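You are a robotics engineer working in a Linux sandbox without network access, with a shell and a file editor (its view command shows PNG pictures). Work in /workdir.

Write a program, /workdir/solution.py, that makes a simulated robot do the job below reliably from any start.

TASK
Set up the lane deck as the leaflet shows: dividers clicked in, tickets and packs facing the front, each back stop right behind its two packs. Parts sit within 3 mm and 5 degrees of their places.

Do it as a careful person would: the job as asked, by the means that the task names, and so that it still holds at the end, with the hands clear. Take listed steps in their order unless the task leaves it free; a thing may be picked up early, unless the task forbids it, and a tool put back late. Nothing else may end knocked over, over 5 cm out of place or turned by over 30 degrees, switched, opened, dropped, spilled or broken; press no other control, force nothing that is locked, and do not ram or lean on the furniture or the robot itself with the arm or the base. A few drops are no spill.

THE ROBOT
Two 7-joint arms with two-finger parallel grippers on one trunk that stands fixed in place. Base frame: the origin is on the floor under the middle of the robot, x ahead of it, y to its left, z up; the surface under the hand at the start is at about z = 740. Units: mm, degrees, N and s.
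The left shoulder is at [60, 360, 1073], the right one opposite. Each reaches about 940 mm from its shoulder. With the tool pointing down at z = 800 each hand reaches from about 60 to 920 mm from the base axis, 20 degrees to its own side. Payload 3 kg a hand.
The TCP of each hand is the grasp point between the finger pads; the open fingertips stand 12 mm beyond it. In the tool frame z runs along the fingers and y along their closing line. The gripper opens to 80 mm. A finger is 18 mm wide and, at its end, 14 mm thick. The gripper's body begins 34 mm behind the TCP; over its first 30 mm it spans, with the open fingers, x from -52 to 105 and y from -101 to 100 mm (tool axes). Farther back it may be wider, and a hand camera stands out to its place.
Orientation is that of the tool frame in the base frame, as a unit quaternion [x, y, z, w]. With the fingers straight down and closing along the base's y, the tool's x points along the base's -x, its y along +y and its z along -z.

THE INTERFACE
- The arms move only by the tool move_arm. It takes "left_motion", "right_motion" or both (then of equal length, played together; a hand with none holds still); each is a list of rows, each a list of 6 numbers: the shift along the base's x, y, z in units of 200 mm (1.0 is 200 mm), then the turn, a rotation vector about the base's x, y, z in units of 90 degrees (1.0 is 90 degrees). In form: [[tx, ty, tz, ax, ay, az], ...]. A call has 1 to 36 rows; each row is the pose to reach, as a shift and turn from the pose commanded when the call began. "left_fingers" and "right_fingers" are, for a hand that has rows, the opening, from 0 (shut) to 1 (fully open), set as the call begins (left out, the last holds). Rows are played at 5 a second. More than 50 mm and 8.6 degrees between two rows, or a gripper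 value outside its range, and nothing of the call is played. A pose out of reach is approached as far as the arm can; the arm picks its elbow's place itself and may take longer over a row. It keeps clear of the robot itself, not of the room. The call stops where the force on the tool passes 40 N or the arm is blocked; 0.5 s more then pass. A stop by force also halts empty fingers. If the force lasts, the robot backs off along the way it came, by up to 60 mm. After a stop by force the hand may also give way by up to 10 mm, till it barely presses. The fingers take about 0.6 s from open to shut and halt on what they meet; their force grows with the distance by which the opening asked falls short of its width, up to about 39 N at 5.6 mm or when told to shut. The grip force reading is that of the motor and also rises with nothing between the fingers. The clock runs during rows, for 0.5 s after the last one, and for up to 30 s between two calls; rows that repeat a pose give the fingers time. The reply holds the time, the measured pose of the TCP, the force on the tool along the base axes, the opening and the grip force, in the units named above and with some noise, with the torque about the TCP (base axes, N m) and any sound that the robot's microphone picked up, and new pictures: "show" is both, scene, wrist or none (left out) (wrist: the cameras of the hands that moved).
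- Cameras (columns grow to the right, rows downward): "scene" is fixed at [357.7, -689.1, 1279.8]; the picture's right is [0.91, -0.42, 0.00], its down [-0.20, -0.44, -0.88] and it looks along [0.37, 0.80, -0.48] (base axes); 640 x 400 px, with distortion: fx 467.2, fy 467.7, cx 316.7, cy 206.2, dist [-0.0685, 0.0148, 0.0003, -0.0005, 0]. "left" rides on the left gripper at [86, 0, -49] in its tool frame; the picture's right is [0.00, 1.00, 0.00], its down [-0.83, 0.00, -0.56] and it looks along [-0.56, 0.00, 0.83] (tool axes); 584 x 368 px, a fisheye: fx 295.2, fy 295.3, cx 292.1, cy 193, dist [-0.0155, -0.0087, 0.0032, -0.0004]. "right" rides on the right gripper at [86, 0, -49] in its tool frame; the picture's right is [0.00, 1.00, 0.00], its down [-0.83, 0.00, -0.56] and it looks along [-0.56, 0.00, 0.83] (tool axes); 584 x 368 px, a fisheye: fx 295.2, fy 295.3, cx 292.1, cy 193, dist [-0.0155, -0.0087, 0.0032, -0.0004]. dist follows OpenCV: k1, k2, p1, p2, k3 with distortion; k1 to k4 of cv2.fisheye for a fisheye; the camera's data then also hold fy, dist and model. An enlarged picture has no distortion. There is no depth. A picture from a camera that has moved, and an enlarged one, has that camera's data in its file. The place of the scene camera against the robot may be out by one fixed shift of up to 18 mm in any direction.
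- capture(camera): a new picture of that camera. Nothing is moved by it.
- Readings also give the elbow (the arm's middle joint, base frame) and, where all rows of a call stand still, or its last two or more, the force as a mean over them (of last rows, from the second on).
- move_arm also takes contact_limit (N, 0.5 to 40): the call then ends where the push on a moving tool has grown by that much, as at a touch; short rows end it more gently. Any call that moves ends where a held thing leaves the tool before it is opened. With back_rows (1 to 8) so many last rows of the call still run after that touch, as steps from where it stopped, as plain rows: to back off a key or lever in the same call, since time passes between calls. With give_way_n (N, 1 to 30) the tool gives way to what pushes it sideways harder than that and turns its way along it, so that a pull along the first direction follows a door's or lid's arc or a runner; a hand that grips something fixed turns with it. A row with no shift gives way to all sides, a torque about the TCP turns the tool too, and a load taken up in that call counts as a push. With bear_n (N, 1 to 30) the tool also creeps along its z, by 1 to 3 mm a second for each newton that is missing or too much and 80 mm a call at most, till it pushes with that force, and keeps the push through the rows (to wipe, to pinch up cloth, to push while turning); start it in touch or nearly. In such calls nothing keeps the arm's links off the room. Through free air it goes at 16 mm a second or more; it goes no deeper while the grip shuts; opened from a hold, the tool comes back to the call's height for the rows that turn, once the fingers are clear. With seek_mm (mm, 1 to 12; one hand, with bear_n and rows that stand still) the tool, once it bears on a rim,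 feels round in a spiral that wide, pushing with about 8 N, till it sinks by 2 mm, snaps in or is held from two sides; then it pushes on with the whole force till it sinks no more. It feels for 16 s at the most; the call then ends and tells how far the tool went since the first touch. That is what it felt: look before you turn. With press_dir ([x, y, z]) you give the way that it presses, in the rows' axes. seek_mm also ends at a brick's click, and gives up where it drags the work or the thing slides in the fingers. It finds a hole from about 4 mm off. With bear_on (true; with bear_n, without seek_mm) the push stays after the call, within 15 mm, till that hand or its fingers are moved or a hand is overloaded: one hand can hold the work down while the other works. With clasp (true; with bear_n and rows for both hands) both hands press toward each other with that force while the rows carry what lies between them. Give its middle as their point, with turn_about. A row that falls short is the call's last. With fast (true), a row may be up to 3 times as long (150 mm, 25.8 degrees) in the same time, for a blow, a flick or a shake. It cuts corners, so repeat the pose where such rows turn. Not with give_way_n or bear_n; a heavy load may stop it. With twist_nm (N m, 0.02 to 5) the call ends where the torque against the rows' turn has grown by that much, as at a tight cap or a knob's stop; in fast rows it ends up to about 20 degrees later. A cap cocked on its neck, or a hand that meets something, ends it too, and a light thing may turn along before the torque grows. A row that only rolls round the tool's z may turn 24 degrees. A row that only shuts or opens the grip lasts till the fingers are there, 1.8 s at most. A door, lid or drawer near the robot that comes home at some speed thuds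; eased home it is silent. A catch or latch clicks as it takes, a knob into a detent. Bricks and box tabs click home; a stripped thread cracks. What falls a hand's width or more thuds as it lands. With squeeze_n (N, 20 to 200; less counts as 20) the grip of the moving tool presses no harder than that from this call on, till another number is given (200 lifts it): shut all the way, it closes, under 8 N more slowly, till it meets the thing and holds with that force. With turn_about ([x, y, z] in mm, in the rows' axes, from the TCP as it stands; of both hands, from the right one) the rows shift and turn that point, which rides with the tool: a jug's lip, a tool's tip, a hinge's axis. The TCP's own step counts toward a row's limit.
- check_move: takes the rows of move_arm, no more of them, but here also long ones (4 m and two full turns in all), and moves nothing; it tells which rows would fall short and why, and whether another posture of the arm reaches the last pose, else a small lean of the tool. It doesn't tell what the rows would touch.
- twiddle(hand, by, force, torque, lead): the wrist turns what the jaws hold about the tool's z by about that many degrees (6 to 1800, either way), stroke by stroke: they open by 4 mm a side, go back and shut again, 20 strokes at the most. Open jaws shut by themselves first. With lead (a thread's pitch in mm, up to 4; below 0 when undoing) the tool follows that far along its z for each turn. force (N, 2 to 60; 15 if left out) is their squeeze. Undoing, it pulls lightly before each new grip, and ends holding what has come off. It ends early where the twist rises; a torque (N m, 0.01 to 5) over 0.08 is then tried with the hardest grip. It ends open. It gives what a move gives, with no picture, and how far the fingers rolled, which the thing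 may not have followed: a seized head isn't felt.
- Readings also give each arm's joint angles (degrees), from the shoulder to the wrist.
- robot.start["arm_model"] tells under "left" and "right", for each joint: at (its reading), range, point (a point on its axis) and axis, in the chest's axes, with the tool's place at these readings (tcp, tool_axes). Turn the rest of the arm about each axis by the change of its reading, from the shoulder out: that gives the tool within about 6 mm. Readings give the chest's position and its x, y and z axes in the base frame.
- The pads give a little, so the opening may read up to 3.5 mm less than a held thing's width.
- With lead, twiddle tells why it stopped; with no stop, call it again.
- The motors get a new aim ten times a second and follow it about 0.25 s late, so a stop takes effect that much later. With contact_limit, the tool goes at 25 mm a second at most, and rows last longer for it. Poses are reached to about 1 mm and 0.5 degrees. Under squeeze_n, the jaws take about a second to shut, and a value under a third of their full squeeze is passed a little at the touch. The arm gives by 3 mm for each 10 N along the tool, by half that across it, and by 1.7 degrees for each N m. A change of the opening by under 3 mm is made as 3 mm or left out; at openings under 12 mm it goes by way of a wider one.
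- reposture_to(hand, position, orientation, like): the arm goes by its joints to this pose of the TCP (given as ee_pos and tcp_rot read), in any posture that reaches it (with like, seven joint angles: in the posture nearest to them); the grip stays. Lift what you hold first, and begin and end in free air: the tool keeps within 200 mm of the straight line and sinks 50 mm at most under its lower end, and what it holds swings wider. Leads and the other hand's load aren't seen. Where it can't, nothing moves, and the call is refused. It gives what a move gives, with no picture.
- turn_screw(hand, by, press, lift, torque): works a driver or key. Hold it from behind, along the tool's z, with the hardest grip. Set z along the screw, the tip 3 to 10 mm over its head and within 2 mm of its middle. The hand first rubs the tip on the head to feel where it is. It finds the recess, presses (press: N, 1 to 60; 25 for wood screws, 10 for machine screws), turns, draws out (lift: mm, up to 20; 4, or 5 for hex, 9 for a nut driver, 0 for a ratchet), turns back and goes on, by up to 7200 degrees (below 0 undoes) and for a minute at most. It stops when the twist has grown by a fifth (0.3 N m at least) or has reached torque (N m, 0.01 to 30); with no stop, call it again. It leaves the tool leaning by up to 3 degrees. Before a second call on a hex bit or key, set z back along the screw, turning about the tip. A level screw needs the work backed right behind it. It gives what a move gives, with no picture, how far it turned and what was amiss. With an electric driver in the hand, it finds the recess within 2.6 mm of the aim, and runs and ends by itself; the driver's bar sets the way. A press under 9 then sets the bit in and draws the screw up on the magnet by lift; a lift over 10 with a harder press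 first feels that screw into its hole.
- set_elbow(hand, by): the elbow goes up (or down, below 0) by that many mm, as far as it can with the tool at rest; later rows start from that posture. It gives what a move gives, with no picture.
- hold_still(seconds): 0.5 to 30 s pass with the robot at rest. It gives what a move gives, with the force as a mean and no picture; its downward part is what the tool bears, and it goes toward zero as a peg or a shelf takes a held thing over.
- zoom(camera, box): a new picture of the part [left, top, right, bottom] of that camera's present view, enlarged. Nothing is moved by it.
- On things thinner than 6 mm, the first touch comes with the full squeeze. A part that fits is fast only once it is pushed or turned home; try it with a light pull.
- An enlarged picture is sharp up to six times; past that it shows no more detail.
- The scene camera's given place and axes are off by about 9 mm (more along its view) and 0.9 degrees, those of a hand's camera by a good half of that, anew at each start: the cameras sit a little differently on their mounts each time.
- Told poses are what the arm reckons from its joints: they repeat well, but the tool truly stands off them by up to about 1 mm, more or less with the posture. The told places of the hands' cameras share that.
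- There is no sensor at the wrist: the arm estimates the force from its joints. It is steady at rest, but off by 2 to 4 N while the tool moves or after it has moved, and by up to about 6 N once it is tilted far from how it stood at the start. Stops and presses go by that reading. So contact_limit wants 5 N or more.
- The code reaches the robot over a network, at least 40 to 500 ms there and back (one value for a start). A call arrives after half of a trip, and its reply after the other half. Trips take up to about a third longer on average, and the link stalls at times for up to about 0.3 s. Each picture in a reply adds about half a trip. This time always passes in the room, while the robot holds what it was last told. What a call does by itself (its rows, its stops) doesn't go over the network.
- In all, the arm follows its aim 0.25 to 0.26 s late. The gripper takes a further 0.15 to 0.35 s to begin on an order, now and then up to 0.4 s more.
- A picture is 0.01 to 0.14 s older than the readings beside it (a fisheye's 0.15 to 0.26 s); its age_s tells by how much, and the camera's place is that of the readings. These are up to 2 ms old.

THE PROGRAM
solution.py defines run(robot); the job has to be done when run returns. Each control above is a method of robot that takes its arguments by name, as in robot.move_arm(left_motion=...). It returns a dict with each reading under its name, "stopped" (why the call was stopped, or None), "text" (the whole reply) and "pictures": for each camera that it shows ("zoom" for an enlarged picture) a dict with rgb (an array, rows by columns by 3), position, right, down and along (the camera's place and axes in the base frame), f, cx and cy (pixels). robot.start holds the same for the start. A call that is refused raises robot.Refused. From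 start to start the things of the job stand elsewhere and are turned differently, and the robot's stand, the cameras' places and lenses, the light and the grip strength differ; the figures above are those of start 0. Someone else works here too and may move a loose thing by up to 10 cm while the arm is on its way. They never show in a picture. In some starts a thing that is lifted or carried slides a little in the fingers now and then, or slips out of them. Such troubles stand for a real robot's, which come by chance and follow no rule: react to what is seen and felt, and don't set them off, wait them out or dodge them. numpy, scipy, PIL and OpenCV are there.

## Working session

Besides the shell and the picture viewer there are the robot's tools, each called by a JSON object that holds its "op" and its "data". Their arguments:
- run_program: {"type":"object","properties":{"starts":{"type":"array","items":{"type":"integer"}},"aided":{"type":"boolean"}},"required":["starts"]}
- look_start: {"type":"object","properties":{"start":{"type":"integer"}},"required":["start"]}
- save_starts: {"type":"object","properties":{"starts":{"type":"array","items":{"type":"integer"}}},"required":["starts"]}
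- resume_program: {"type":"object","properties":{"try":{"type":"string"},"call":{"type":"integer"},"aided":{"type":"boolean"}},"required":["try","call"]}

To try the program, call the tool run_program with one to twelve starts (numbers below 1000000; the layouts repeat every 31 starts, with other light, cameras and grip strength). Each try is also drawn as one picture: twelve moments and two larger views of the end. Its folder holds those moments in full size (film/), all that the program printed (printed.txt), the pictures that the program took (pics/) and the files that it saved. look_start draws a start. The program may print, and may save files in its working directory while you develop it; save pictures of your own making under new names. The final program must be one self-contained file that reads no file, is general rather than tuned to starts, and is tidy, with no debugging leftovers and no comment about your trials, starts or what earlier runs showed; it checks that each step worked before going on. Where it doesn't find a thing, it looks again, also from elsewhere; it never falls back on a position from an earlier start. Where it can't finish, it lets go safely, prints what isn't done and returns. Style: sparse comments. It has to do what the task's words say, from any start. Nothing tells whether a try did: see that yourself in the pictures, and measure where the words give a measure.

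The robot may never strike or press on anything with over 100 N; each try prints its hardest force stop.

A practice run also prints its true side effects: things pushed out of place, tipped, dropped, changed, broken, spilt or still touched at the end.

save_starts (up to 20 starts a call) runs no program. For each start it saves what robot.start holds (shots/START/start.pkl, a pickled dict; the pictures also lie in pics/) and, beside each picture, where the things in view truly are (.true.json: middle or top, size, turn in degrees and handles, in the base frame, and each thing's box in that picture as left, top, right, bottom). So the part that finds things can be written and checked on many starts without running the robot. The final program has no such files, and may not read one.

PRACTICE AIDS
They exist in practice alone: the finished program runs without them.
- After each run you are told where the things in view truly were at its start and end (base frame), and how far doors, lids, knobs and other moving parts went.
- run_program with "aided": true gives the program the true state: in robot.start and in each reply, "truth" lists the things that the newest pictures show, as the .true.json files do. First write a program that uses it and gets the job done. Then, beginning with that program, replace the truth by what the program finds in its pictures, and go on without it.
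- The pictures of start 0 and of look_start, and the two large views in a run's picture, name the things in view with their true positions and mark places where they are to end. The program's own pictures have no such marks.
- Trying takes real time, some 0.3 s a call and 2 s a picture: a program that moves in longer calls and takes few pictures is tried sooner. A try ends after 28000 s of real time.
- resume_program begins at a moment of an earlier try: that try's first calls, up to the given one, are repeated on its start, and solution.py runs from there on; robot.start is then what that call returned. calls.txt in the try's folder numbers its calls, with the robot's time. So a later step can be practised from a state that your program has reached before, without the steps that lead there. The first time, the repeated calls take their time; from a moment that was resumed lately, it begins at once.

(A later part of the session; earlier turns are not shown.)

{"op": "run_program", "data": {"starts": [183,214,203,205,207,208,216,212,201,218,219,206], "aided": true}}

```text
start 183: the program ran to its end; ended at 1633 s after 730 calls; force stops 0; side effects: none; picture: runs/033_start183/film.png
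truly, at the start (base frame, mm): aloe price fence middle [814.0, 318.0, 766.0], turned -70.0 degrees; back stop middle [814.0, 201.0, 788.0], turned -70.0 degrees; aloe mini wipes pack middle [504.0, -182.0, 768.0], turned 152.0 degrees; aloe mini wipes pack middle [760.0, -316.0, 768.0], turned -144.0 degrees; peach price fence middle [852.0, 332.0, 766.0], turned -70.0 degrees; back stop middle [851.0, 215.0, 788.0], turned -70.0 degrees; peach mini wipes pack middle [649.0, -206.0, 768.0], turned -92.0 degrees; peach mini wipes pack middle [482.0, -319.0, 768.0], turned -122.0 degrees; violet price fence middle [776.0, 305.0, 766.0], turned -70.0 degrees; back stop middle [889.0, 228.0, 788.0], turned -70.0 degrees; violet mini wipes pack middle [738.0, -184.0, 768.0], turned -87.0 degrees; violet mini wipes pack middle [613.0, -326.0, 768.0], turned -107.0 degrees; lane divider middle [667.0, 185.0, 766.0], turned -78.0 degrees; lane divider middle [565.0, 248.0, 766.0], turned -111.0 degrees; lane divider middle [607.0, 302.0, 766.0], turned -93.0 degrees; lane divider middle [668.0, 366.0, 766.0], turned -104.0 degrees
truly, at the end (base frame, mm): aloe price fence middle [554.0, 86.0, 778.0], turned -89.0 degrees; back stop middle [622.0, 7.0, 800.0], turned -89.0 degrees; aloe mini wipes pack middle [603.0, 87.0, 796.0], turned -89.0 degrees; aloe mini wipes pack middle [576.0, 86.0, 796.0], turned -89.0 degrees; peach price fence middle [555.0, 6.0, 778.0], turned -89.0 degrees; back stop middle [621.0, 87.0, 800.0], turned -90.0 degrees; peach mini wipes pack middle [577.0, 6.0, 796.0], turned -89.0 degrees; peach mini wipes pack middle [604.0, 6.0, 796.0], turned -88.0 degrees; violet price fence middle [556.0, -74.0, 778.0], turned -89.0 degrees; back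 stop middle [624.0, -73.0, 800.0], turned -89.0 degrees; violet mini wipes pack middle [606.0, -73.0, 796.0], turned -89.0 degrees; violet mini wipes pack middle [578.0, -75.0, 796.0], turned -89.0 degrees; lane divider middle [621.0, 127.0, 784.0], turned -89.0 degrees; lane divider middle [624.0, -33.0, 784.0], turned -89.0 degrees; lane divider middle [622.0, 47.0, 784.0], turned -89.0 degrees; lane divider middle [625.0, -113.0, 784.0], turned -89.0 degrees
the orange pack slipped out of the right hand
the violet pack slipped out of the right hand
the violet pack first had to be drawn clear
the back stop slipped out of the left hand
The lane deck is set up.
real 2337 sim 1632.9 looks 202

start 214: the program ran to its end; ended at 1953 s after 731 calls; force stops 0; side effects: none; picture: runs/033_start214/film.png
truly, at the start (base frame, mm): aloe price fence middle [814.0, 318.0, 766.0], turned -70.0 degrees; back stop middle [814.0, 201.0, 788.0], turned -70.0 degrees; aloe mini wipes pack middle [504.0, -182.0, 768.0], turned 152.0 degrees; aloe mini wipes pack middle [760.0, -317.0, 768.0], turned -144.0 degrees; peach price fence middle [852.0, 332.0, 766.0], turned -70.0 degrees; back stop middle [851.0, 215.0, 788.0], turned -70.0 degrees; peach mini wipes pack middle [649.0, -206.0, 768.0], turned -92.0 degrees; peach mini wipes pack middle [482.0, -320.0, 768.0], turned -122.0 degrees; violet price fence middle [776.0, 304.0, 766.0], turned -70.0 degrees; back stop middle [889.0, 228.0, 788.0], turned -70.0 degrees; violet mini wipes pack middle [737.0, -185.0, 768.0], turned -87.0 degrees; violet mini wipes pack middle [613.0, -326.0, 768.0], turned -107.0 degrees; lane divider middle [667.0, 184.0, 766.0], turned -78.0 degrees; lane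 divider middle [565.0, 248.0, 766.0], turned -111.0 degrees; lane divider middle [607.0, 301.0, 766.0], turned -93.0 degrees; lane divider middle [668.0, 366.0, 766.0], turned -104.0 degrees
truly, at the end (base frame, mm): aloe price fence middle [555.0, 90.0, 778.0], turned -89.0 degrees; back stop middle [623.0, 10.0, 800.0], turned -90.0 degrees; aloe mini wipes pack middle [603.0, 89.0, 796.0], turned -90.0 degrees; aloe mini wipes pack middle [577.0, 91.0, 796.0], turned -90.0 degrees; peach price fence middle [555.0, 9.0, 778.0], turned -90.0 degrees; back stop middle [623.0, -70.0, 800.0], turned -90.0 degrees; peach mini wipes pack middle [577.0, 9.0, 796.0], turned -90.0 degrees; peach mini wipes pack middle [605.0, 10.0, 796.0], turned -90.0 degrees; violet price fence middle [555.0, -70.0, 778.0], turned -90.0 degrees; back stop middle [623.0, 90.0, 800.0], turned 89.0 degrees; violet mini wipes pack middle [605.0, -71.0, 796.0], turned -90.0 degrees; violet mini wipes pack middle [578.0, -71.0, 796.0], turned -89.0 degrees; lane divider middle [624.0, 130.0, 784.0], turned -90.0 degrees; lane divider middle [624.0, -30.0, 784.0], turned -90.0 degrees; lane divider middle [624.0, 50.0, 784.0], turned -90.0 degrees; lane divider middle [624.0, -110.0, 784.0], turned -90.0 degrees
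the violet price fence slipped out of the left hand
the green pack slipped out of the right hand
the green pack slipped out of the right hand
the back stop slipped out of the left hand
The lane deck is set up.
real 2578 sim 1952.7 looks 193

start 203: the program ran to its end; ended at 1734 s after 767 calls; force stops 0; side effects: none; picture: runs/033_start203/film.png
truly, at the start (base frame, mm): aloe price fence middle [822.0, 299.0, 766.0], turned -76.0 degrees; back stop middle [810.0, 183.0, 788.0], turned -76.0 degrees; aloe mini wipes pack middle [499.0, -181.0, 768.0], turned -123.0 degrees; aloe mini wipes pack middle [763.0, -428.0, 768.0], turned -81.0 degrees; peach price fence middle [861.0, 309.0, 766.0], turned -76.0 degrees; back stop middle [848.0, 192.0, 788.0], turned -76.0 degrees; peach mini wipes pack middle [729.0, -233.0, 768.0], turned -100.0 degrees; peach mini wipes pack middle [586.0, -369.0, 768.0], turned -48.0 degrees; violet price fence middle [783.0, 290.0, 766.0], turned -76.0 degrees; back stop middle [887.0, 202.0, 788.0], turned -76.0 degrees; violet mini wipes pack middle [784.0, -255.0, 768.0], turned -92.0 degrees; violet mini wipes pack middle [581.0, -250.0, 768.0], turned -84.0 degrees; lane divider middle [733.0, 126.0, 766.0], turned -91.0 degrees; lane divider middle [629.0, 203.0, 766.0], turned -86.0 degrees; lane divider middle [600.0, 259.0, 766.0], turned -93.0 degrees; lane divider middle [628.0, 345.0, 766.0], turned -100.0 degrees
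truly, at the end (base frame, mm): aloe price fence middle [606.0, 40.0, 778.0], turned -90.0 degrees; back stop middle [673.0, 40.0, 800.0], turned -89.0 degrees; aloe mini wipes pack middle [628.0, 40.0, 796.0], turned -90.0 degrees; aloe mini wipes pack middle [656.0, 41.0, 796.0], turned -89.0 degrees; peach price fence middle [606.0, -40.0, 778.0], turned -90.0 degrees; back stop middle [674.0, -40.0, 800.0], turned -90.0 degrees; peach mini wipes pack middle [656.0, -42.0, 796.0], turned -89.0 degrees; peach mini wipes pack middle [628.0, -39.0, 796.0], turned -90.0 degrees; violet price fence middle [606.0, -120.0, 778.0], turned -90.0 degrees; back stop middle [673.0, -120.0, 800.0], turned -90.0 degrees; violet mini wipes pack middle [655.0, -121.0, 796.0], turned -90.0 degrees; violet mini wipes pack middle [628.0, -120.0, 796.0], turned -90.0 degrees; lane divider middle [674.0, 80.0, 784.0], turned -90.0 degrees; lane divider middle [674.0, 0.0, 784.0], turned -90.0 degrees; lane divider middle [674.0, -80.0, 784.0], turned -90.0 degrees; lane divider middle [674.0, -160.0, 784.0], turned -90.0 degrees
the green pack slipped out of the right hand
the violet pack slipped out of the right hand
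no hand can get at the violet price fence
the violet price fence is not where it was
the violet price fence is not where it was
no hand can get at the violet price fence
no hand can get at the violet price fence
the green price fence is not where it was
Not in place: violet price fence
real 2383 sim 1734.3 looks 226

start 205: the program ran to its end; ended at 1714 s after 803 calls; force stops 1, the hardest at 40 N; side effects: none; picture: runs/033_start205/film.png
truly, at the start (base frame, mm): aloe price fence middle [832.0, 354.0, 766.0], turned -88.0 degrees; back stop middle [795.0, 243.0, 788.0], turned -88.0 degrees; aloe mini wipes pack middle [595.0, -203.0, 768.0], turned 165.0 degrees; aloe mini wipes pack middle [723.0, -313.0, 768.0], turned 45.0 degrees; peach price fence middle [872.0, 355.0, 766.0], turned -88.0 degrees; back stop middle [835.0, 244.0, 788.0], turned -88.0 degrees; peach mini wipes pack middle [690.0, -220.0, 768.0], turned -86.0 degrees; peach mini wipes pack middle [468.0, -284.0, 768.0], turned -66.0 degrees; violet price fence middle [792.0, 353.0, 766.0], turned -88.0 degrees; back stop middle [875.0, 245.0, 788.0], turned -88.0 degrees; violet mini wipes pack middle [738.0, -201.0, 768.0], turned -90.0 degrees; violet mini wipes pack middle [631.0, -322.0, 768.0], turned -97.0 degrees; lane divider middle [610.0, 216.0, 766.0], turned -84.0 degrees; lane divider middle [587.0, 256.0, 766.0], turned -95.0 degrees; lane divider middle [632.0, 304.0, 766.0], turned -93.0 degrees; lane divider middle [607.0, 388.0, 766.0], turned -113.0 degrees
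truly, at the end (base frame, mm): aloe price fence middle [555.0, 89.0, 778.0], turned -90.0 degrees; back stop middle [623.0, 10.0, 800.0], turned -90.0 degrees; aloe mini wipes pack middle [578.0, 89.0, 796.0], turned -90.0 degrees; aloe mini wipes pack middle [605.0, 89.0, 796.0], turned -90.0 degrees; peach price fence middle [556.0, 10.0, 778.0], turned -90.0 degrees; back stop middle [623.0, 90.0, 800.0], turned -90.0 degrees; peach mini wipes pack middle [605.0, 10.0, 796.0], turned -89.0 degrees; peach mini wipes pack middle [577.0, 11.0, 796.0], turned -90.0 degrees; violet price fence middle [555.0, -71.0, 778.0], turned -90.0 degrees; back stop middle [623.0, -70.0, 800.0], turned -90.0 degrees; violet mini wipes pack middle [605.0, -71.0, 796.0], turned -90.0 degrees; violet mini wipes pack middle [578.0, -70.0, 796.0], turned -89.0 degrees; lane divider middle [624.0, 50.0, 784.0], turned -90.0 degrees; lane divider middle [624.0, 130.0, 784.0], turned -90.0 degrees; lane divider middle [624.0, -30.0, 784.0], turned -90.0 degrees; lane divider middle [624.0, -110.0, 784.0], turned -90.0 degrees
the divider slipped out of the left hand
the divider slipped out of the left hand
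the back stop slipped out of the left hand
the back stop first had to be drawn clear
the back stop slipped out of the right hand
the back stop first had to be drawn clear
the right hand missed the back stop
The lane deck is set up.
real 2303 sim 1714.1 looks 212

start 207: the program ran to its end; ended at 1958 s after 839 calls; force stops 0; side effects: none; picture: runs/033_start207/film.png
truly, at the start (base frame, mm): aloe price fence middle [760.0, 285.0, 766.0], turned -89.0 degrees; back stop middle [723.0, 174.0, 788.0], turned -89.0 degrees; aloe mini wipes pack middle [522.0, -236.0, 768.0], turned -80.0 degrees; aloe mini wipes pack middle [755.0, -387.0, 768.0], turned -94.0 degrees; peach price fence middle [800.0, 286.0, 766.0], turned -89.0 degrees; back stop middle [763.0, 175.0, 788.0], turned -89.0 degrees; peach mini wipes pack middle [672.0, -278.0, 768.0], turned 112.0 degrees; peach mini wipes pack middle [453.0, -301.0, 768.0], turned -67.0 degrees; violet price fence middle [720.0, 284.0, 766.0], turned -89.0 degrees; back stop middle [803.0, 176.0, 788.0], turned -89.0 degrees; violet mini wipes pack middle [729.0, -240.0, 768.0], turned -87.0 degrees; violet mini wipes pack middle [696.0, -389.0, 768.0], turned -91.0 degrees; lane divider middle [611.0, 169.0, 766.0], turned -92.0 degrees; lane divider middle [602.0, 212.0, 766.0], turned -98.0 degrees; lane divider middle [609.0, 253.0, 766.0], turned -89.0 degrees; lane divider middle [537.0, 336.0, 745.0], turned -54.0 degrees
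truly, at the end (base frame, mm): aloe price fence middle [556.0, 40.0, 778.0], turned -90.0 degrees; back stop middle [623.0, -39.0, 800.0], turned -90.0 degrees; aloe mini wipes pack middle [578.0, 40.0, 796.0], turned -90.0 degrees; aloe mini wipes pack middle [605.0, 40.0, 796.0], turned -90.0 degrees; peach price fence middle [556.0, -40.0, 778.0], turned -90.0 degrees; back stop middle [724.0, 65.0, 763.0], turned 86.0 degrees; peach mini wipes pack middle [578.0, -39.0, 796.0], turned -90.0 degrees; peach mini wipes pack middle [605.0, -40.0, 796.0], turned -90.0 degrees; violet price fence middle [555.0, -120.0, 778.0], turned -90.0 degrees; back stop middle [624.0, -120.0, 800.0], turned -89.0 degrees; violet mini wipes pack middle [578.0, -120.0, 796.0], turned -90.0 degrees; violet mini wipes pack middle [605.0, -120.0, 796.0], turned -89.0 degrees; lane divider middle [624.0, 80.0, 784.0], turned -90.0 degrees; lane divider middle [624.0, 0.0, 784.0], turned -90.0 degrees; lane divider middle [624.0, -80.0, 784.0], turned -90.0 degrees; lane divider middle [624.0, -160.0, 784.0], turned -90.0 degrees
the divider slipped out of the right hand
the divider slipped out of the left hand
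the divider first had to be drawn clear
the divider first had to be drawn clear
the left hand missed the divider
the violet pack slipped out of the right hand
the violet pack slipped out of the right hand
the back stop slipped out of the left hand
the back stop is not where it was
no hand can get at the back stop
the back stop is not where it was
the back stop is not where it was
the back stop is not where it was
no hand can get at the back stop
no hand can get at the back stop
no hand can get at the back stop
no hand can get at the back stop
no hand can get at the back stop
no hand can get at the back stop
no hand can get at the back stop
no hand can get at the back stop
no hand can get at the back stop
no hand can get at the back stop
no hand can get at the back stop
no hand can get at the back stop
no hand can get at the back stop
no hand can get at the back stop
no hand can get at the back stop
no hand can get at the back stop
no hand can get at the back stop
Not in place: back stop
real 2674 sim 1957.7 looks 247

start 208: the program ran to its end; ended at 1358 s after 652 calls; force stops 0; side effects: none; picture: runs/033_start208/film.png
truly, at the start (base frame, mm): aloe price fence middle [793.0, 248.0, 766.0], turned -58.0 degrees; back stop middle [818.0, 134.0, 788.0], turned -58.0 degrees; aloe mini wipes pack middle [625.0, -267.0, 768.0], turned -71.0 degrees; aloe mini wipes pack middle [709.0, -384.0, 768.0], turned -91.0 degrees; peach price fence middle [827.0, 270.0, 766.0], turned -58.0 degrees; back stop middle [852.0, 156.0, 788.0], turned -58.0 degrees; peach mini wipes pack middle [524.0, -249.0, 768.0], turned -78.0 degrees; peach mini wipes pack middle [456.0, -241.0, 768.0], turned -75.0 degrees; violet price fence middle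 [759.0, 227.0, 766.0], turned -58.0 degrees; back stop middle [886.0, 177.0, 788.0], turned -58.0 degrees; violet mini wipes pack middle [766.0, -278.0, 768.0], turned -68.0 degrees; violet mini wipes pack middle [603.0, -375.0, 768.0], turned -102.0 degrees; lane divider middle [488.0, 154.0, 766.0], turned -78.0 degrees; lane divider middle [641.0, 188.0, 766.0], turned -82.0 degrees; lane divider middle [565.0, 248.0, 766.0], turned -82.0 degrees; lane divider middle [491.0, 323.0, 766.0], turned -70.0 degrees
truly, at the end (base frame, mm): aloe price fence middle [555.0, 40.0, 778.0], turned -90.0 degrees; back stop middle [624.0, -40.0, 800.0], turned -90.0 degrees; aloe mini wipes pack middle [605.0, 39.0, 796.0], turned -90.0 degrees; aloe mini wipes pack middle [579.0, 39.0, 796.0], turned -90.0 degrees; peach price fence middle [556.0, -40.0, 778.0], turned -90.0 degrees; back stop middle [622.0, 40.0, 800.0], turned 90.0 degrees; peach mini wipes pack middle [578.0, -40.0, 796.0], turned -90.0 degrees; peach mini wipes pack middle [606.0, -40.0, 796.0], turned -90.0 degrees; violet price fence middle [556.0, -120.0, 778.0], turned -90.0 degrees; back stop middle [624.0, -120.0, 800.0], turned -90.0 degrees; violet mini wipes pack middle [606.0, -120.0, 796.0], turned -90.0 degrees; violet mini wipes pack middle [578.0, -121.0, 796.0], turned -90.0 degrees; lane divider middle [624.0, -160.0, 784.0], turned -90.0 degrees; lane divider middle [624.0, 0.0, 784.0], turned -90.0 degrees; lane divider middle [624.0, -80.0, 784.0], turned -90.0 degrees; lane divider middle [624.0, 80.0, 784.0], turned -90.0 degrees
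the violet pack slipped out of the right hand
it found no way there; nothing moved
it found no way there; nothing moved
it found no way there; nothing moved
it found no way there; nothing moved
it found no way there; nothing moved
it found no way there; nothing moved
it found no way there; nothing moved
it found no way there; nothing moved
it found no way there; nothing moved
it found no way there; nothing moved
the back stop slipped out of the left hand
The lane deck is set up.
real 1897 sim 1357.7 looks 171

start 216: the program ran to its end; ended at 2029 s after 869 calls; force stops 0; side effects: none; picture: runs/033_start216/film.png
truly, at the start (base frame, mm): aloe price fence middle [831.0, 249.0, 766.0], turned -95.0 degrees; back stop middle [782.0, 143.0, 788.0], turned -95.0 degrees; aloe mini wipes pack middle [649.0, -250.0, 768.0], turned -67.0 degrees; aloe mini wipes pack middle [790.0, -287.0, 768.0], turned -168.0 degrees; peach price fence middle [871.0, 246.0, 766.0], turned -95.0 degrees; back stop middle [821.0, 140.0, 788.0], turned -95.0 degrees; peach mini wipes pack middle [711.0, -206.0, 768.0], turned -91.0 degrees; peach mini wipes pack middle [540.0, -326.0, 768.0], turned -108.0 degrees; violet price fence middle [791.0, 253.0, 766.0], turned -95.0 degrees; back stop middle [861.0, 136.0, 788.0], turned -95.0 degrees; violet mini wipes pack middle [813.0, -123.0, 768.0], turned -73.0 degrees; violet mini wipes pack middle [632.0, -343.0, 768.0], turned -125.0 degrees; lane divider middle [653.0, 186.0, 766.0], turned -86.0 degrees; lane divider middle [538.0, 251.0, 766.0], turned -100.0 degrees; lane divider middle [668.0, 279.0, 766.0], turned -57.0 degrees; lane divider middle [579.0, 378.0, 766.0], turned -73.0 degrees
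truly, at the end (base frame, mm): aloe price fence middle [606.0, 89.0, 778.0], turned -90.0 degrees; back stop middle [674.0, 89.0, 800.0], turned -90.0 degrees; aloe mini wipes pack middle [656.0, 89.0, 796.0], turned -90.0 degrees; aloe mini wipes pack middle [628.0, 89.0, 796.0], turned -90.0 degrees; peach price fence middle [605.0, 9.0, 778.0], turned -90.0 degrees; back stop middle [674.0, 10.0, 800.0], turned -90.0 degrees; peach mini wipes pack middle [657.0, 8.0, 796.0], turned -90.0 degrees; peach mini wipes pack middle [628.0, 10.0, 796.0], turned -90.0 degrees; violet price fence middle [606.0, -70.0, 778.0], turned -90.0 degrees; back stop middle [673.0, -71.0, 800.0], turned -90.0 degrees; violet mini wipes pack middle [657.0, -72.0, 796.0], turned -90.0 degrees; violet mini wipes pack middle [629.0, -71.0, 796.0], turned -91.0 degrees; lane divider middle [674.0, 129.0, 784.0], turned -90.0 degrees; lane divider middle [674.0, -111.0, 784.0], turned -90.0 degrees; lane divider middle [674.0, -31.0, 784.0], turned -90.0 degrees; lane divider middle [674.0, 49.0, 784.0], turned 90.0 degrees
the divider slipped out of the left hand
the divider slipped out of the left hand
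the divider first had to be drawn clear
the divider slipped out of the right hand
the left hand missed the divider
the divider slipped out of the left hand
the divider slipped out of the right hand
the divider slipped out of the left hand
the right hand missed the violet pack
The lane deck is set up.
real 2769 sim 2029.4 looks 230

start 212: the program ran to its end; ended at 2820 s after 1282 calls; force stops 0; side effects: none; picture: runs/033_start212/film.png
truly, at the start (base frame, mm): aloe price fence middle [774.0, 306.0, 766.0], turned -94.0 degrees; back stop middle [726.0, 199.0, 788.0], turned -94.0 degrees; aloe mini wipes pack middle [568.0, -167.0, 768.0], turned -104.0 degrees; aloe mini wipes pack middle [807.0, -160.0, 768.0], turned -83.0 degrees; peach price fence middle [813.0, 303.0, 766.0], turned -94.0 degrees; back stop middle [766.0, 196.0, 788.0], turned -94.0 degrees; peach mini wipes pack middle [677.0, -145.0, 768.0], turned -88.0 degrees; peach mini wipes pack middle [562.0, -261.0, 768.0], turned -176.0 degrees; violet price fence middle [734.0, 309.0, 766.0], turned -94.0 degrees; back stop middle [806.0, 193.0, 788.0], turned -94.0 degrees; violet mini wipes pack middle [728.0, -97.0, 768.0], turned -78.0 degrees; violet mini wipes pack middle [701.0, -304.0, 768.0], turned -65.0 degrees; lane divider middle [547.0, 257.0, 745.0], turned 73.0 degrees; lane divider middle [595.0, 315.0, 766.0], turned -84.0 degrees; lane divider middle [627.0, 357.0, 766.0], turned -91.0 degrees; lane divider middle [566.0, 416.0, 766.0], turned -88.0 degrees
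truly, at the end (base frame, mm): aloe price fence middle [555.0, 140.0, 778.0], turned -90.0 degrees; back stop middle [623.0, 61.0, 800.0], turned -89.0 degrees; aloe mini wipes pack middle [577.0, 140.0, 796.0], turned -90.0 degrees; aloe mini wipes pack middle [606.0, 141.0, 796.0], turned -90.0 degrees; peach price fence middle [556.0, 61.0, 778.0], turned -90.0 degrees; back stop middle [716.0, 30.0, 742.0], turned 3.0 degrees; peach mini wipes pack middle [605.0, 60.0, 796.0], turned -90.0 degrees; peach mini wipes pack middle [578.0, 61.0, 796.0], turned -90.0 degrees; violet price fence middle [555.0, -20.0, 778.0], turned -90.0 degrees; back stop middle [622.0, -19.0, 800.0], turned -90.0 degrees; violet mini wipes pack middle [606.0, -21.0, 796.0], turned -90.0 degrees; violet mini wipes pack middle [578.0, -19.0, 796.0], turned -90.0 degrees; lane divider middle [624.0, 100.0, 784.0], turned -90.0 degrees; lane divider middle [624.0, 20.0, 784.0], turned -90.0 degrees; lane divider middle [624.0, 180.0, 784.0], turned -90.0 degrees; lane divider middle [624.0, -60.0, 784.0], turned -90.0 degrees
the divider slipped out of the left hand
the divider slipped out of the left hand
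the divider slipped out of the left hand
the left hand missed the divider
the violet price fence slipped out of the left hand
the orange price fence slipped out of the left hand
the green price fence slipped out of the left hand
the green price fence is not where it was
the violet pack slipped out of the right hand
the violet pack slipped out of the right hand
the violet pack first had to be drawn clear
the back stop slipped out of the left hand
the back stop slipped out of the left hand
no hand can get at the back stop
no hand can get at the back stop
no hand can get at the back stop
no hand can get at the back stop
no hand can get at the back stop
no hand can get at the back stop
no hand can get at the back stop
no hand can get at the back stop
no hand can get at the back stop
no hand can get at the back stop
no hand can get at the back stop
no hand can get at the back stop
no hand can get at the back stop
no hand can get at the back stop
no hand can get at the back stop
no hand can get at the back stop
no hand can get at the back stop
no hand can get at the back stop
no hand can get at the back stop
no hand can get at the back stop
no hand can get at the back stop
no hand can get at the back stop
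Not in place: back stop
real 3483 sim 2820.1 looks 372

start 201: the program ran to its end; ended at 2287 s after 906 calls; force stops 0; side effects: none; picture: runs/033_start201/film.png
truly, at the start (base frame, mm): aloe price fence middle [782.0, 338.0, 766.0], turned -65.0 degrees; back stop middle [793.0, 221.0, 788.0], turned -65.0 degrees; aloe mini wipes pack middle [486.0, -231.0, 768.0], turned -115.0 degrees; aloe mini wipes pack middle [739.0, -341.0, 768.0], turned -60.0 degrees; peach price fence middle [818.0, 355.0, 766.0], turned -65.0 degrees; back stop middle [829.0, 238.0, 788.0], turned -65.0 degrees; peach mini wipes pack middle [648.0, -181.0, 768.0], turned -93.0 degrees; peach mini wipes pack middle [470.0, -346.0, 768.0], turned -113.0 degrees; violet price fence middle [746.0, 320.0, 766.0], turned -65.0 degrees; back stop middle [865.0, 255.0, 788.0], turned -65.0 degrees; violet mini wipes pack middle [731.0, -107.0, 768.0], turned -99.0 degrees; violet mini wipes pack middle [543.0, -359.0, 768.0], turned -121.0 degrees; lane divider middle [581.0, 178.0, 766.0], turned -87.0 degrees; lane divider middle [600.0, 241.0, 766.0], turned -75.0 degrees; lane divider middle [593.0, 301.0, 766.0], turned -79.0 degrees; lane divider middle [496.0, 364.0, 766.0], turned -111.0 degrees
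truly, at the end (base frame, mm): aloe price fence middle [555.0, 89.0, 778.0], turned -90.0 degrees; back stop middle [623.0, 10.0, 800.0], turned -90.0 degrees; aloe mini wipes pack middle [606.0, 89.0, 796.0], turned -90.0 degrees; aloe mini wipes pack middle [579.0, 88.0, 796.0], turned -91.0 degrees; peach price fence middle [555.0, 10.0, 778.0], turned -90.0 degrees; back stop middle [626.0, 90.0, 800.0], turned -90.0 degrees; peach mini wipes pack middle [577.0, 10.0, 796.0], turned -90.0 degrees; peach mini wipes pack middle [606.0, 10.0, 796.0], turned -90.0 degrees; violet price fence middle [555.0, -70.0, 778.0], turned -90.0 degrees; back stop middle [623.0, -70.0, 800.0], turned -90.0 degrees; violet mini wipes pack middle [606.0, -72.0, 796.0], turned -90.0 degrees; violet mini wipes pack middle [577.0, -70.0, 796.0], turned -91.0 degrees; lane divider middle [624.0, 50.0, 784.0], turned -90.0 degrees; lane divider middle [624.0, -30.0, 784.0], turned -90.0 degrees; lane divider middle [624.0, -110.0, 784.0], turned -90.0 degrees; lane divider middle [624.0, 130.0, 784.0], turned -90.0 degrees
the violet price fence slipped out of the left hand
the green pack slipped out of the right hand
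the green pack first had to be drawn clear
the green pack first had to be drawn clear
the violet pack is not where it was
the green pack slipped out of the right hand
the back stop slipped out of the left hand
the violet price fence is not where it was
no hand can get at the violet price fence
the violet price fence is not where it was
the left hand missed the back stop
the back stop is not where it was
The lane deck is set up.
real 2905 sim 2287.1 looks 257

start 218: the program ran to its end; ended at 1580 s after 727 calls; force stops 0; side effects: none; picture: runs/033_start218/film.png
truly, at the start (base frame, mm): aloe price fence middle [778.0, 299.0, 766.0], turned -59.0 degrees; back stop middle [800.0, 184.0, 788.0], turned -59.0 degrees; aloe mini wipes pack middle [539.0, -185.0, 768.0], turned -138.0 degrees; aloe mini wipes pack middle [730.0, -335.0, 768.0], turned -60.0 degrees; peach price fence middle [812.0, 320.0, 766.0], turned -59.0 degrees; back stop middle [834.0, 205.0, 788.0], turned -59.0 degrees; peach mini wipes pack middle [693.0, -184.0, 768.0], turned -99.0 degrees; peach mini wipes pack middle [503.0, -335.0, 768.0], turned -59.0 degrees; violet price fence middle [744.0, 279.0, 766.0], turned -59.0 degrees; back stop middle [869.0, 225.0, 788.0], turned -59.0 degrees; violet mini wipes pack middle [747.0, -177.0, 768.0], turned 91.0 degrees; violet mini wipes pack middle [618.0, -324.0, 768.0], turned -91.0 degrees; lane divider middle [610.0, 208.0, 766.0], turned -74.0 degrees; lane divider middle [618.0, 270.0, 766.0], turned -88.0 degrees; lane divider middle [581.0, 312.0, 766.0], turned -91.0 degrees; lane divider middle [612.0, 370.0, 766.0], turned -93.0 degrees
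truly, at the end (base frame, mm): aloe price fence middle [555.0, 90.0, 778.0], turned -90.0 degrees; back stop middle [624.0, 90.0, 800.0], turned -90.0 degrees; aloe mini wipes pack middle [578.0, 90.0, 796.0], turned -90.0 degrees; aloe mini wipes pack middle [606.0, 90.0, 796.0], turned -90.0 degrees; peach price fence middle [556.0, 10.0, 778.0], turned -90.0 degrees; back stop middle [624.0, 10.0, 800.0], turned -90.0 degrees; peach mini wipes pack middle [605.0, 10.0, 796.0], turned -90.0 degrees; peach mini wipes pack middle [577.0, 12.0, 796.0], turned -90.0 degrees; violet price fence middle [556.0, -70.0, 778.0], turned -90.0 degrees; back stop middle [623.0, -69.0, 800.0], turned -90.0 degrees; violet mini wipes pack middle [605.0, -70.0, 796.0], turned -90.0 degrees; violet mini wipes pack middle [579.0, -70.0, 796.0], turned -90.0 degrees; lane divider middle [624.0, 50.0, 784.0], turned -90.0 degrees; lane divider middle [624.0, 130.0, 784.0], turned -90.0 degrees; lane divider middle [624.0, -30.0, 784.0], turned -90.0 degrees; lane divider middle [624.0, -110.0, 784.0], turned -90.0 degrees
the divider slipped out of the left hand
the divider is not where it was
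the green price fence slipped out of the left hand
the green price fence is not where it was
the back stop slipped out of the left hand
the back stop first had to be drawn clear
The lane deck is set up.
real 2312 sim 1579.6 looks 202

start 219: the program ran to its end; ended at 1653 s after 752 calls; force stops 0; side effects: none; picture: runs/033_start219/film.png
truly, at the start (base frame, mm): aloe price fence middle [828.0, 319.0, 766.0], turned -113.0 degrees; back stop middle [749.0, 233.0, 788.0], turned -113.0 degrees; aloe mini wipes pack middle [609.0, -213.0, 768.0], turned -75.0 degrees; aloe mini wipes pack middle [732.0, -314.0, 768.0], turned -65.0 degrees; peach price fence middle [865.0, 304.0, 766.0], turned -113.0 degrees; back stop middle [786.0, 218.0, 788.0], turned -113.0 degrees; peach mini wipes pack middle [521.0, -182.0, 768.0], turned -110.0 degrees; peach mini wipes pack middle [576.0, -360.0, 768.0], turned -61.0 degrees; violet price fence middle [791.0, 335.0, 766.0], turned -113.0 degrees; back stop middle [823.0, 202.0, 788.0], turned -113.0 degrees; violet mini wipes pack middle [799.0, -149.0, 768.0], turned -103.0 degrees; violet mini wipes pack middle [634.0, -322.0, 768.0], turned -92.0 degrees; lane divider middle [578.0, 185.0, 766.0], turned -87.0 degrees; lane divider middle [641.0, 239.0, 766.0], turned -76.0 degrees; lane divider middle [562.0, 310.0, 745.0], turned 83.0 degrees; lane divider middle [576.0, 376.0, 766.0], turned -69.0 degrees
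truly, at the end (base frame, mm): aloe price fence middle [555.0, 90.0, 778.0], turned -90.0 degrees; back stop middle [623.0, 90.0, 800.0], turned -90.0 degrees; aloe mini wipes pack middle [578.0, 90.0, 796.0], turned -90.0 degrees; aloe mini wipes pack middle [606.0, 90.0, 796.0], turned -90.0 degrees; peach price fence middle [556.0, 10.0, 778.0], turned -90.0 degrees; back stop middle [624.0, 10.0, 800.0], turned -90.0 degrees; peach mini wipes pack middle [578.0, 10.0, 796.0], turned -90.0 degrees; peach mini wipes pack middle [606.0, 11.0, 796.0], turned -90.0 degrees; violet price fence middle [556.0, -70.0, 778.0], turned -90.0 degrees; back stop middle [623.0, -70.0, 800.0], turned -90.0 degrees; violet mini wipes pack middle [606.0, -70.0, 796.0], turned -90.0 degrees; violet mini wipes pack middle [579.0, -71.0, 796.0], turned -90.0 degrees; lane divider middle [624.0, 130.0, 784.0], turned -90.0 degrees; lane divider middle [624.0, -30.0, 784.0], turned -90.0 degrees; lane divider middle [624.0, 50.0, 784.0], turned -90.0 degrees; lane divider middle [624.0, -110.0, 784.0], turned -90.0 degrees
the divider slipped out of the left hand
the divider first had to be drawn clear
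the divider first had to be drawn clear
the violet price fence slipped out of the left hand
the violet pack slipped out of the right hand
The lane deck is set up.
real 2307 sim 1652.9 looks 205

start 206: the program ran to its end; ended at 2244 s after 826 calls; force stops 0; side effects: none; picture: runs/033_start206/film.png
truly, at the start (base frame, mm): aloe price fence middle [808.0, 346.0, 766.0], turned -67.0 degrees; back stop middle [815.0, 229.0, 788.0], turned -67.0 degrees; aloe mini wipes pack middle [477.0, -41.0, 768.0], turned -55.0 degrees; aloe mini wipes pack middle [738.0, -276.0, 768.0], turned -113.0 degrees; peach price fence middle [845.0, 362.0, 766.0], turned -67.0 degrees; back stop middle [851.0, 245.0, 788.0], turned -67.0 degrees; peach mini wipes pack middle [649.0, -167.0, 768.0], turned -100.0 degrees; peach mini wipes pack middle [566.0, -304.0, 768.0], turned -95.0 degrees; violet price fence middle [771.0, 330.0, 766.0], turned -67.0 degrees; back stop middle [888.0, 261.0, 788.0], turned -67.0 degrees; violet mini wipes pack middle [733.0, -118.0, 768.0], turned -174.0 degrees; violet mini wipes pack middle [617.0, -320.0, 768.0], turned -90.0 degrees; lane divider middle [616.0, 265.0, 766.0], turned -96.0 degrees; lane divider middle [634.0, 225.0, 766.0], turned -91.0 degrees; lane divider middle [598.0, 324.0, 766.0], turned -98.0 degrees; lane divider middle [530.0, 433.0, 766.0], turned -78.0 degrees
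truly, at the end (base frame, mm): aloe price fence middle [555.0, 140.0, 778.0], turned -90.0 degrees; back stop middle [626.0, 140.0, 800.0], turned -90.0 degrees; aloe mini wipes pack middle [605.0, 142.0, 796.0], turned -89.0 degrees; aloe mini wipes pack middle [579.0, 141.0, 796.0], turned -90.0 degrees; peach price fence middle [556.0, 60.0, 778.0], turned -90.0 degrees; back stop middle [624.0, 60.0, 800.0], turned -90.0 degrees; peach mini wipes pack middle [577.0, 60.0, 796.0], turned -90.0 degrees; peach mini wipes pack middle [605.0, 60.0, 796.0], turned -90.0 degrees; violet price fence middle [556.0, -20.0, 778.0], turned -90.0 degrees; back stop middle [622.0, -20.0, 800.0], turned 90.0 degrees; violet mini wipes pack middle [575.0, -19.0, 796.0], turned -91.0 degrees; violet mini wipes pack middle [601.0, -21.0, 796.0], turned -90.0 degrees; lane divider middle [624.0, 100.0, 784.0], turned -90.0 degrees; lane divider middle [624.0, 180.0, 784.0], turned -90.0 degrees; lane divider middle [624.0, -60.0, 784.0], turned -90.0 degrees; lane divider middle [624.0, 20.0, 784.0], turned -90.0 degrees
the divider slipped out of the left hand
the divider is not where it was
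the divider is not where it was
the violet pack slipped out of the right hand
the orange pack slipped out of the right hand
the orange pack first had to be drawn clear
the orange pack first had to be drawn clear
the back stop slipped out of the left hand
the back stop first had to be drawn clear
no hand can get at the violet pack
Not in place: violet pack
real 2855 sim 2243.8 looks 226
```

```bash
cd /workdir && cat t45.py t48.py && sed -n '/DROP <back/,$p' runs/033_start212/trace.txt | cut -c1-200 | grep -v "deck \[" | head -70
```

```text
from off import *
def crop(R,n,pt,half=110,size=480,over=True):
    v=R.view(n); b=R.bench(min(n+6,len(R.R)-1))
    uv=v.project(np.array(pt,float)); s=v.scale(np.array(pt,float)); k=size/(2*half*s)
    im=draw(v,b.things if over else [],k); im=cv2.rotate(im,cv2.ROTATE_180)
    im=cv2.getRectSubPix(im,(size,size),tuple(map(float,uv*k))); im=cv2.rotate(im,cv2.ROTATE_180); cv2.putText(im,str(n),(3,15),0,.5,(0,0,255),2); return im
if __name__=='__main__':
    R=Run(sys.argv[1]); pt=eval(sys.argv[2]); ns=eval(sys.argv[3])
    mont([crop(R,n,pt,over=False) for n in ns],'v/a.png',3)
from t10 import *
import off
from off import *
def job_at(name,n):
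    R=Run(name); lay=int(name.split('start')[1])%31
    job,_=setup(lay); b=R.bench(n); b.hands=job.hands; job.bench=b; return job,R
if __name__=='__main__':
  for a in sys.argv[1:]:
    name,n=a.split(':'); job,R=job_at(name,int(n)); b=job.bench
    for t in b.things:
        if not t.place and t not in b.racked() and (b.rides(t) or not t.upright):
            pl=next(p for p in PLACES if p.sort==t.sort and not b.seated(p))
            t0=time.time(); c,h,g=job.plan(t,pl)
            print(a,t,carry(inv(b.deck),t.middle),t.pose[2,:3],'plan',round(c,1),h and (h.side,g.width,g.pose[:3,3],g.pose[:3,2],b.reach_for(t,g)[1].pose[:3,3]),f'{time.time()-t0:.1f}s')
            t0=time.time(); d=job.drag_plan(t); print('   drag',d and (round(d[0],1),d[1].side,d[3]),f'{time.time()-t0:.1f}s')
  DROP <back stop [623.7  -5.6 891.1] h-90 u1.00>
  ~ left  thud short 1.2 F [-1.4, -0.7, 1.0] gap 17.5
!! the back stop slipped out of the left hand
search [625.4 -18.6 877.5] t=2105
    elbow right [15.1, 23.6, 26.0] [15.0, 23.5, 26.1]
  take_stock views[238, 239, 240, 241, 242] [ 435.4 -208.6] [815.4 171.4] t=2129
      confirm back stop views[238, 239, 240, 241, 242] False [0. 0. 0. 0. 0. 0.] 0.34 ERR [-0.3  8.9 -2.6] y1.0 tilt28
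      confirm back stop views[238, 239, 240, 241, 242] False [0. 0. 0. 0. 0. 0.] 0.38 ERR [-0.3 88.9 -2.6] y1.0 tilt28
      confirm back stop views[238, 239, 240, 241, 242] False [0. 0. 0. 0. 0. 0.] 0.39 ERR [-108.3  -58.1   11.4] y4.0 tilt0
    <back stop [731.1 198.4 788. ] h-93 u1.00>
    <back stop [771.4 195.5 788. ] h85 u1.00>
    <back stop [624.2 -26.6 800.5] h-91 u0.86>
    rack <rack [777.  260.1 748. ] h-94 u1.00> missing [] seated 13
pick <back stop [624.2 -26.6 800.5] h-91 u0.86> <back stop [  0. -80.  32.] h-90 u1.00> t=2129
      elbow right [12.0, 48.3, 22.4] [12.0, 48.2, 22.4]
      confirm back stop views[243] True [ 1.4 -3.8  0.7 -0.6 -0.   1.1] 0.58 ERR [-3.2 -0.1 -1.5] y0.8 tilt28
  grasp right <back stop [620.8 -28.1 800.5] h-90 u0.86> grip(w3 at[ 0.   0.  81.5] in[ 0.  0. -1.])  t=2142
      elbow right [-1.3, 25.5, 24.3] [-1.3, 25.5, 24.3]
      confirm back stop views[244] True [-0.9  4.1 -0.4  1.7  0.1 -2.9] 0.88 ERR [-0.2  0.9 -1.5] y-2.5 tilt28
      confirm back stop views[244, 243] True [-0.4 -0.2 -0.2 -0.3 -0.   0.5] 0.62 ERR [-0.2  1.4 -1.5] y-1.9 tilt28
insert right <back stop [  0. -80.  32.] h-90 u1.00> t=2160
      inspect views[245, 246] [ 4.2 -0.2 -4.7  0.  -2.8  0.2] 0.82 ERR [ 0.3 -0.8 -0.9] y0.2 tilt3
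      inspect views[247, 248] [ 0.1  0.4  0.5  0.1 -0.6 -0. ] 0.76 ERR [ 0.2 -0.6 -0.8] y0.6 tilt0
    confirm back stop views[249, 250] True [-0.5  0.3 -0.4  2.6 -0.1 -0.8] 0.84 ERR [ 0.5  0.1 -1. ] y-0.6 tilt2
  CHECK back stop 0.0 0.0 0.0 0.0 seated
pick <back stop [771.4 195.5 788. ] h85 u1.00> <back stop [ 0.  0. 32.] h-90 u1.00> t=2192
      confirm back stop views[251] True [ 1.2 -1.2  0.  -0.3  0.   1.2] 0.88 ERR [0.5 0.7 0. ] y-0.1 tilt0
  grasp left <back stop [772.5 196.7 788. ] h86 u1.00> grip(w3 at[ 0.   0.  81.5] in[ 0.  0. -1.])  t=2196
      confirm rack views[252] True [-1.7  0.3 -0.  -0.   0.  -0.4] 0.97 
      confirm back stop views[252, 251] True [-0.4 -0.2 -0.   0.1 -0.  -0.6] 0.86 ERR [0.7 0.2 0. ] y-0.7 tilt0
insert left <back stop [ 0.  0. 32.] h-90 u1.00> t=2212
  DROP <back stop [751.1 180.6 921.1] h86 u1.00>
  ~ left  thud short 1.3 F [-1.6, -2.6, 1.6] gap 17.5
!! the back stop slipped out of the left hand
search [687.2 134.9 912.4] t=2224
  take_stock views[253, 254, 255, 256, 257] [497.2 -55.1] [877.2 324.9] t=2242
      confirm back stop views[253, 254, 255, 256, 257] False [0. 0. 0. 0. 0. 0.] 0.27 ERR [ 1.6 79.4 -0.6] y0.1 tilt2
      confirm back stop views[253, 254, 255, 256, 257] False [0. 0. 0. 0. 0. 0.] 0.3 ERR [-108.6  -58.6   11.4] y4.1 tilt0
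    <back stop [732.4 199.1 788. ] h-94 u1.00>
    <back stop [715.9  29.7 741.5] h-177 u-0.00>
    rack <rack [776.9 261.  748. ] h-94 u1.00> missing [] seated 14
pick <back stop [732.4 199.1 788. ] h-94 u1.00> <back stop [ 0.  0. 32.] h-90 u1.00> t=2242
      elbow left [33.6, 19.0, -20.3] [33.6, 19.1, -20.3]
      confirm back stop views[258] True [-0.3 -0.1 -0.   0.2 -0.   0.6] 0.9 ERR [0.2 0.4 0. ] y0.4 tilt0
  grasp left <back stop [732.2 199.4 788. ] h-94 u1.00> grip(w3 at[ 0.   0.  81.5] in[ 0.  0. -1.])  t=2259
      confirm rack views[259] True [-0.5  0.1 -0.  -0.   0.   0.1] 0.98 
      confirm back stop views[259, 258] True [-0.   0.4  0.   0.   0.  -1.6] 0.88 ERR [0.6 0.4 0. ] y-1.3 tilt0
insert left <back stop [ 0.  0. 32.] h-90 u1.00> t=2275
      inspect views[260, 261] [ 0.9  1.   0.1 -0.   0.7 -0.6] 0.74 ERR [ 1.1 -0.1  0.6] y-0.8 tilt0
      inspect views[262, 263] [-0.7 -0.  -0.3 -0.   0.3 -0. ] 0.77 ERR [ 0.7 -0.2 -0. ] y-1.0 tilt1
    confirm back stop views[264, 265] True [ 0.6 -0.5  0.2 -0.2  0.3 -0.4] 0.88 ERR [ 1.  -0.5  0.5] y-1.4 tilt0
  CHECK back stop 0.0 0.0 0.0 0.0 seated
pick <back stop [715.9  29.7 741.5] h-177 u-0.00> <back stop [ 0. 80. 32.] h-90 u1.00> t=2307
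      confirm back stop views[266] True [-1.   0.  -0.1  0.  -0.1 -0. ] 0.86 ERR [ 0.9 -0.2 -0.5] y0.3 tilt90
!! no hand can get at the back stop
search [716.9  29.8 741.5] t=2310
  take_stock views[267, 268, 269, 270] [ 526.9 -160.2] [906.9 219.8] t=2333
    <back stop [716.1  29.8 741.5] h-177 u-0.00>
    rack <rack [777.  261.5 748. ] h-94 u1.00> missing [] seated 15
pick <back stop [716.1  29.8 741.5] h-177 u-0.00> <back stop [ 0. 80. 32.] h-90 u1.00> t=2333
      confirm back stop views[271] True [-0.4  0.  -0.1  0.  -0.   0. ] 0.8 ERR [ 0.5 -0.1 -0.5] y0.3 tilt90
!! no hand can get at the back stop
search [716.5  29.9 741.5] t=2337
  take_stock views[272, 273, 274, 275] [ 526.5 -160.1] [906.5 219.9] t=2356
    <back stop [716.   29.8 741.5] h-177 u-0.00>
    rack <rack [777.  261.5 748. ] h-94 u1.00> missing [] seated 15
pick <back stop [716.   29.8 741.5] h-177 u-0.00> <back stop [ 0. 80. 32.] h-90 u1.00> t=2356
      confirm back stop views[276] True [  -0.6    0.    -0.1   -0.1    0.  -180. ] 0.78 ERR [ 0.5 -0.1 -0.5] y0.3 tilt90
!! no hand can get at the back stop
search [716.5  29.9 741.5] t=2360
```

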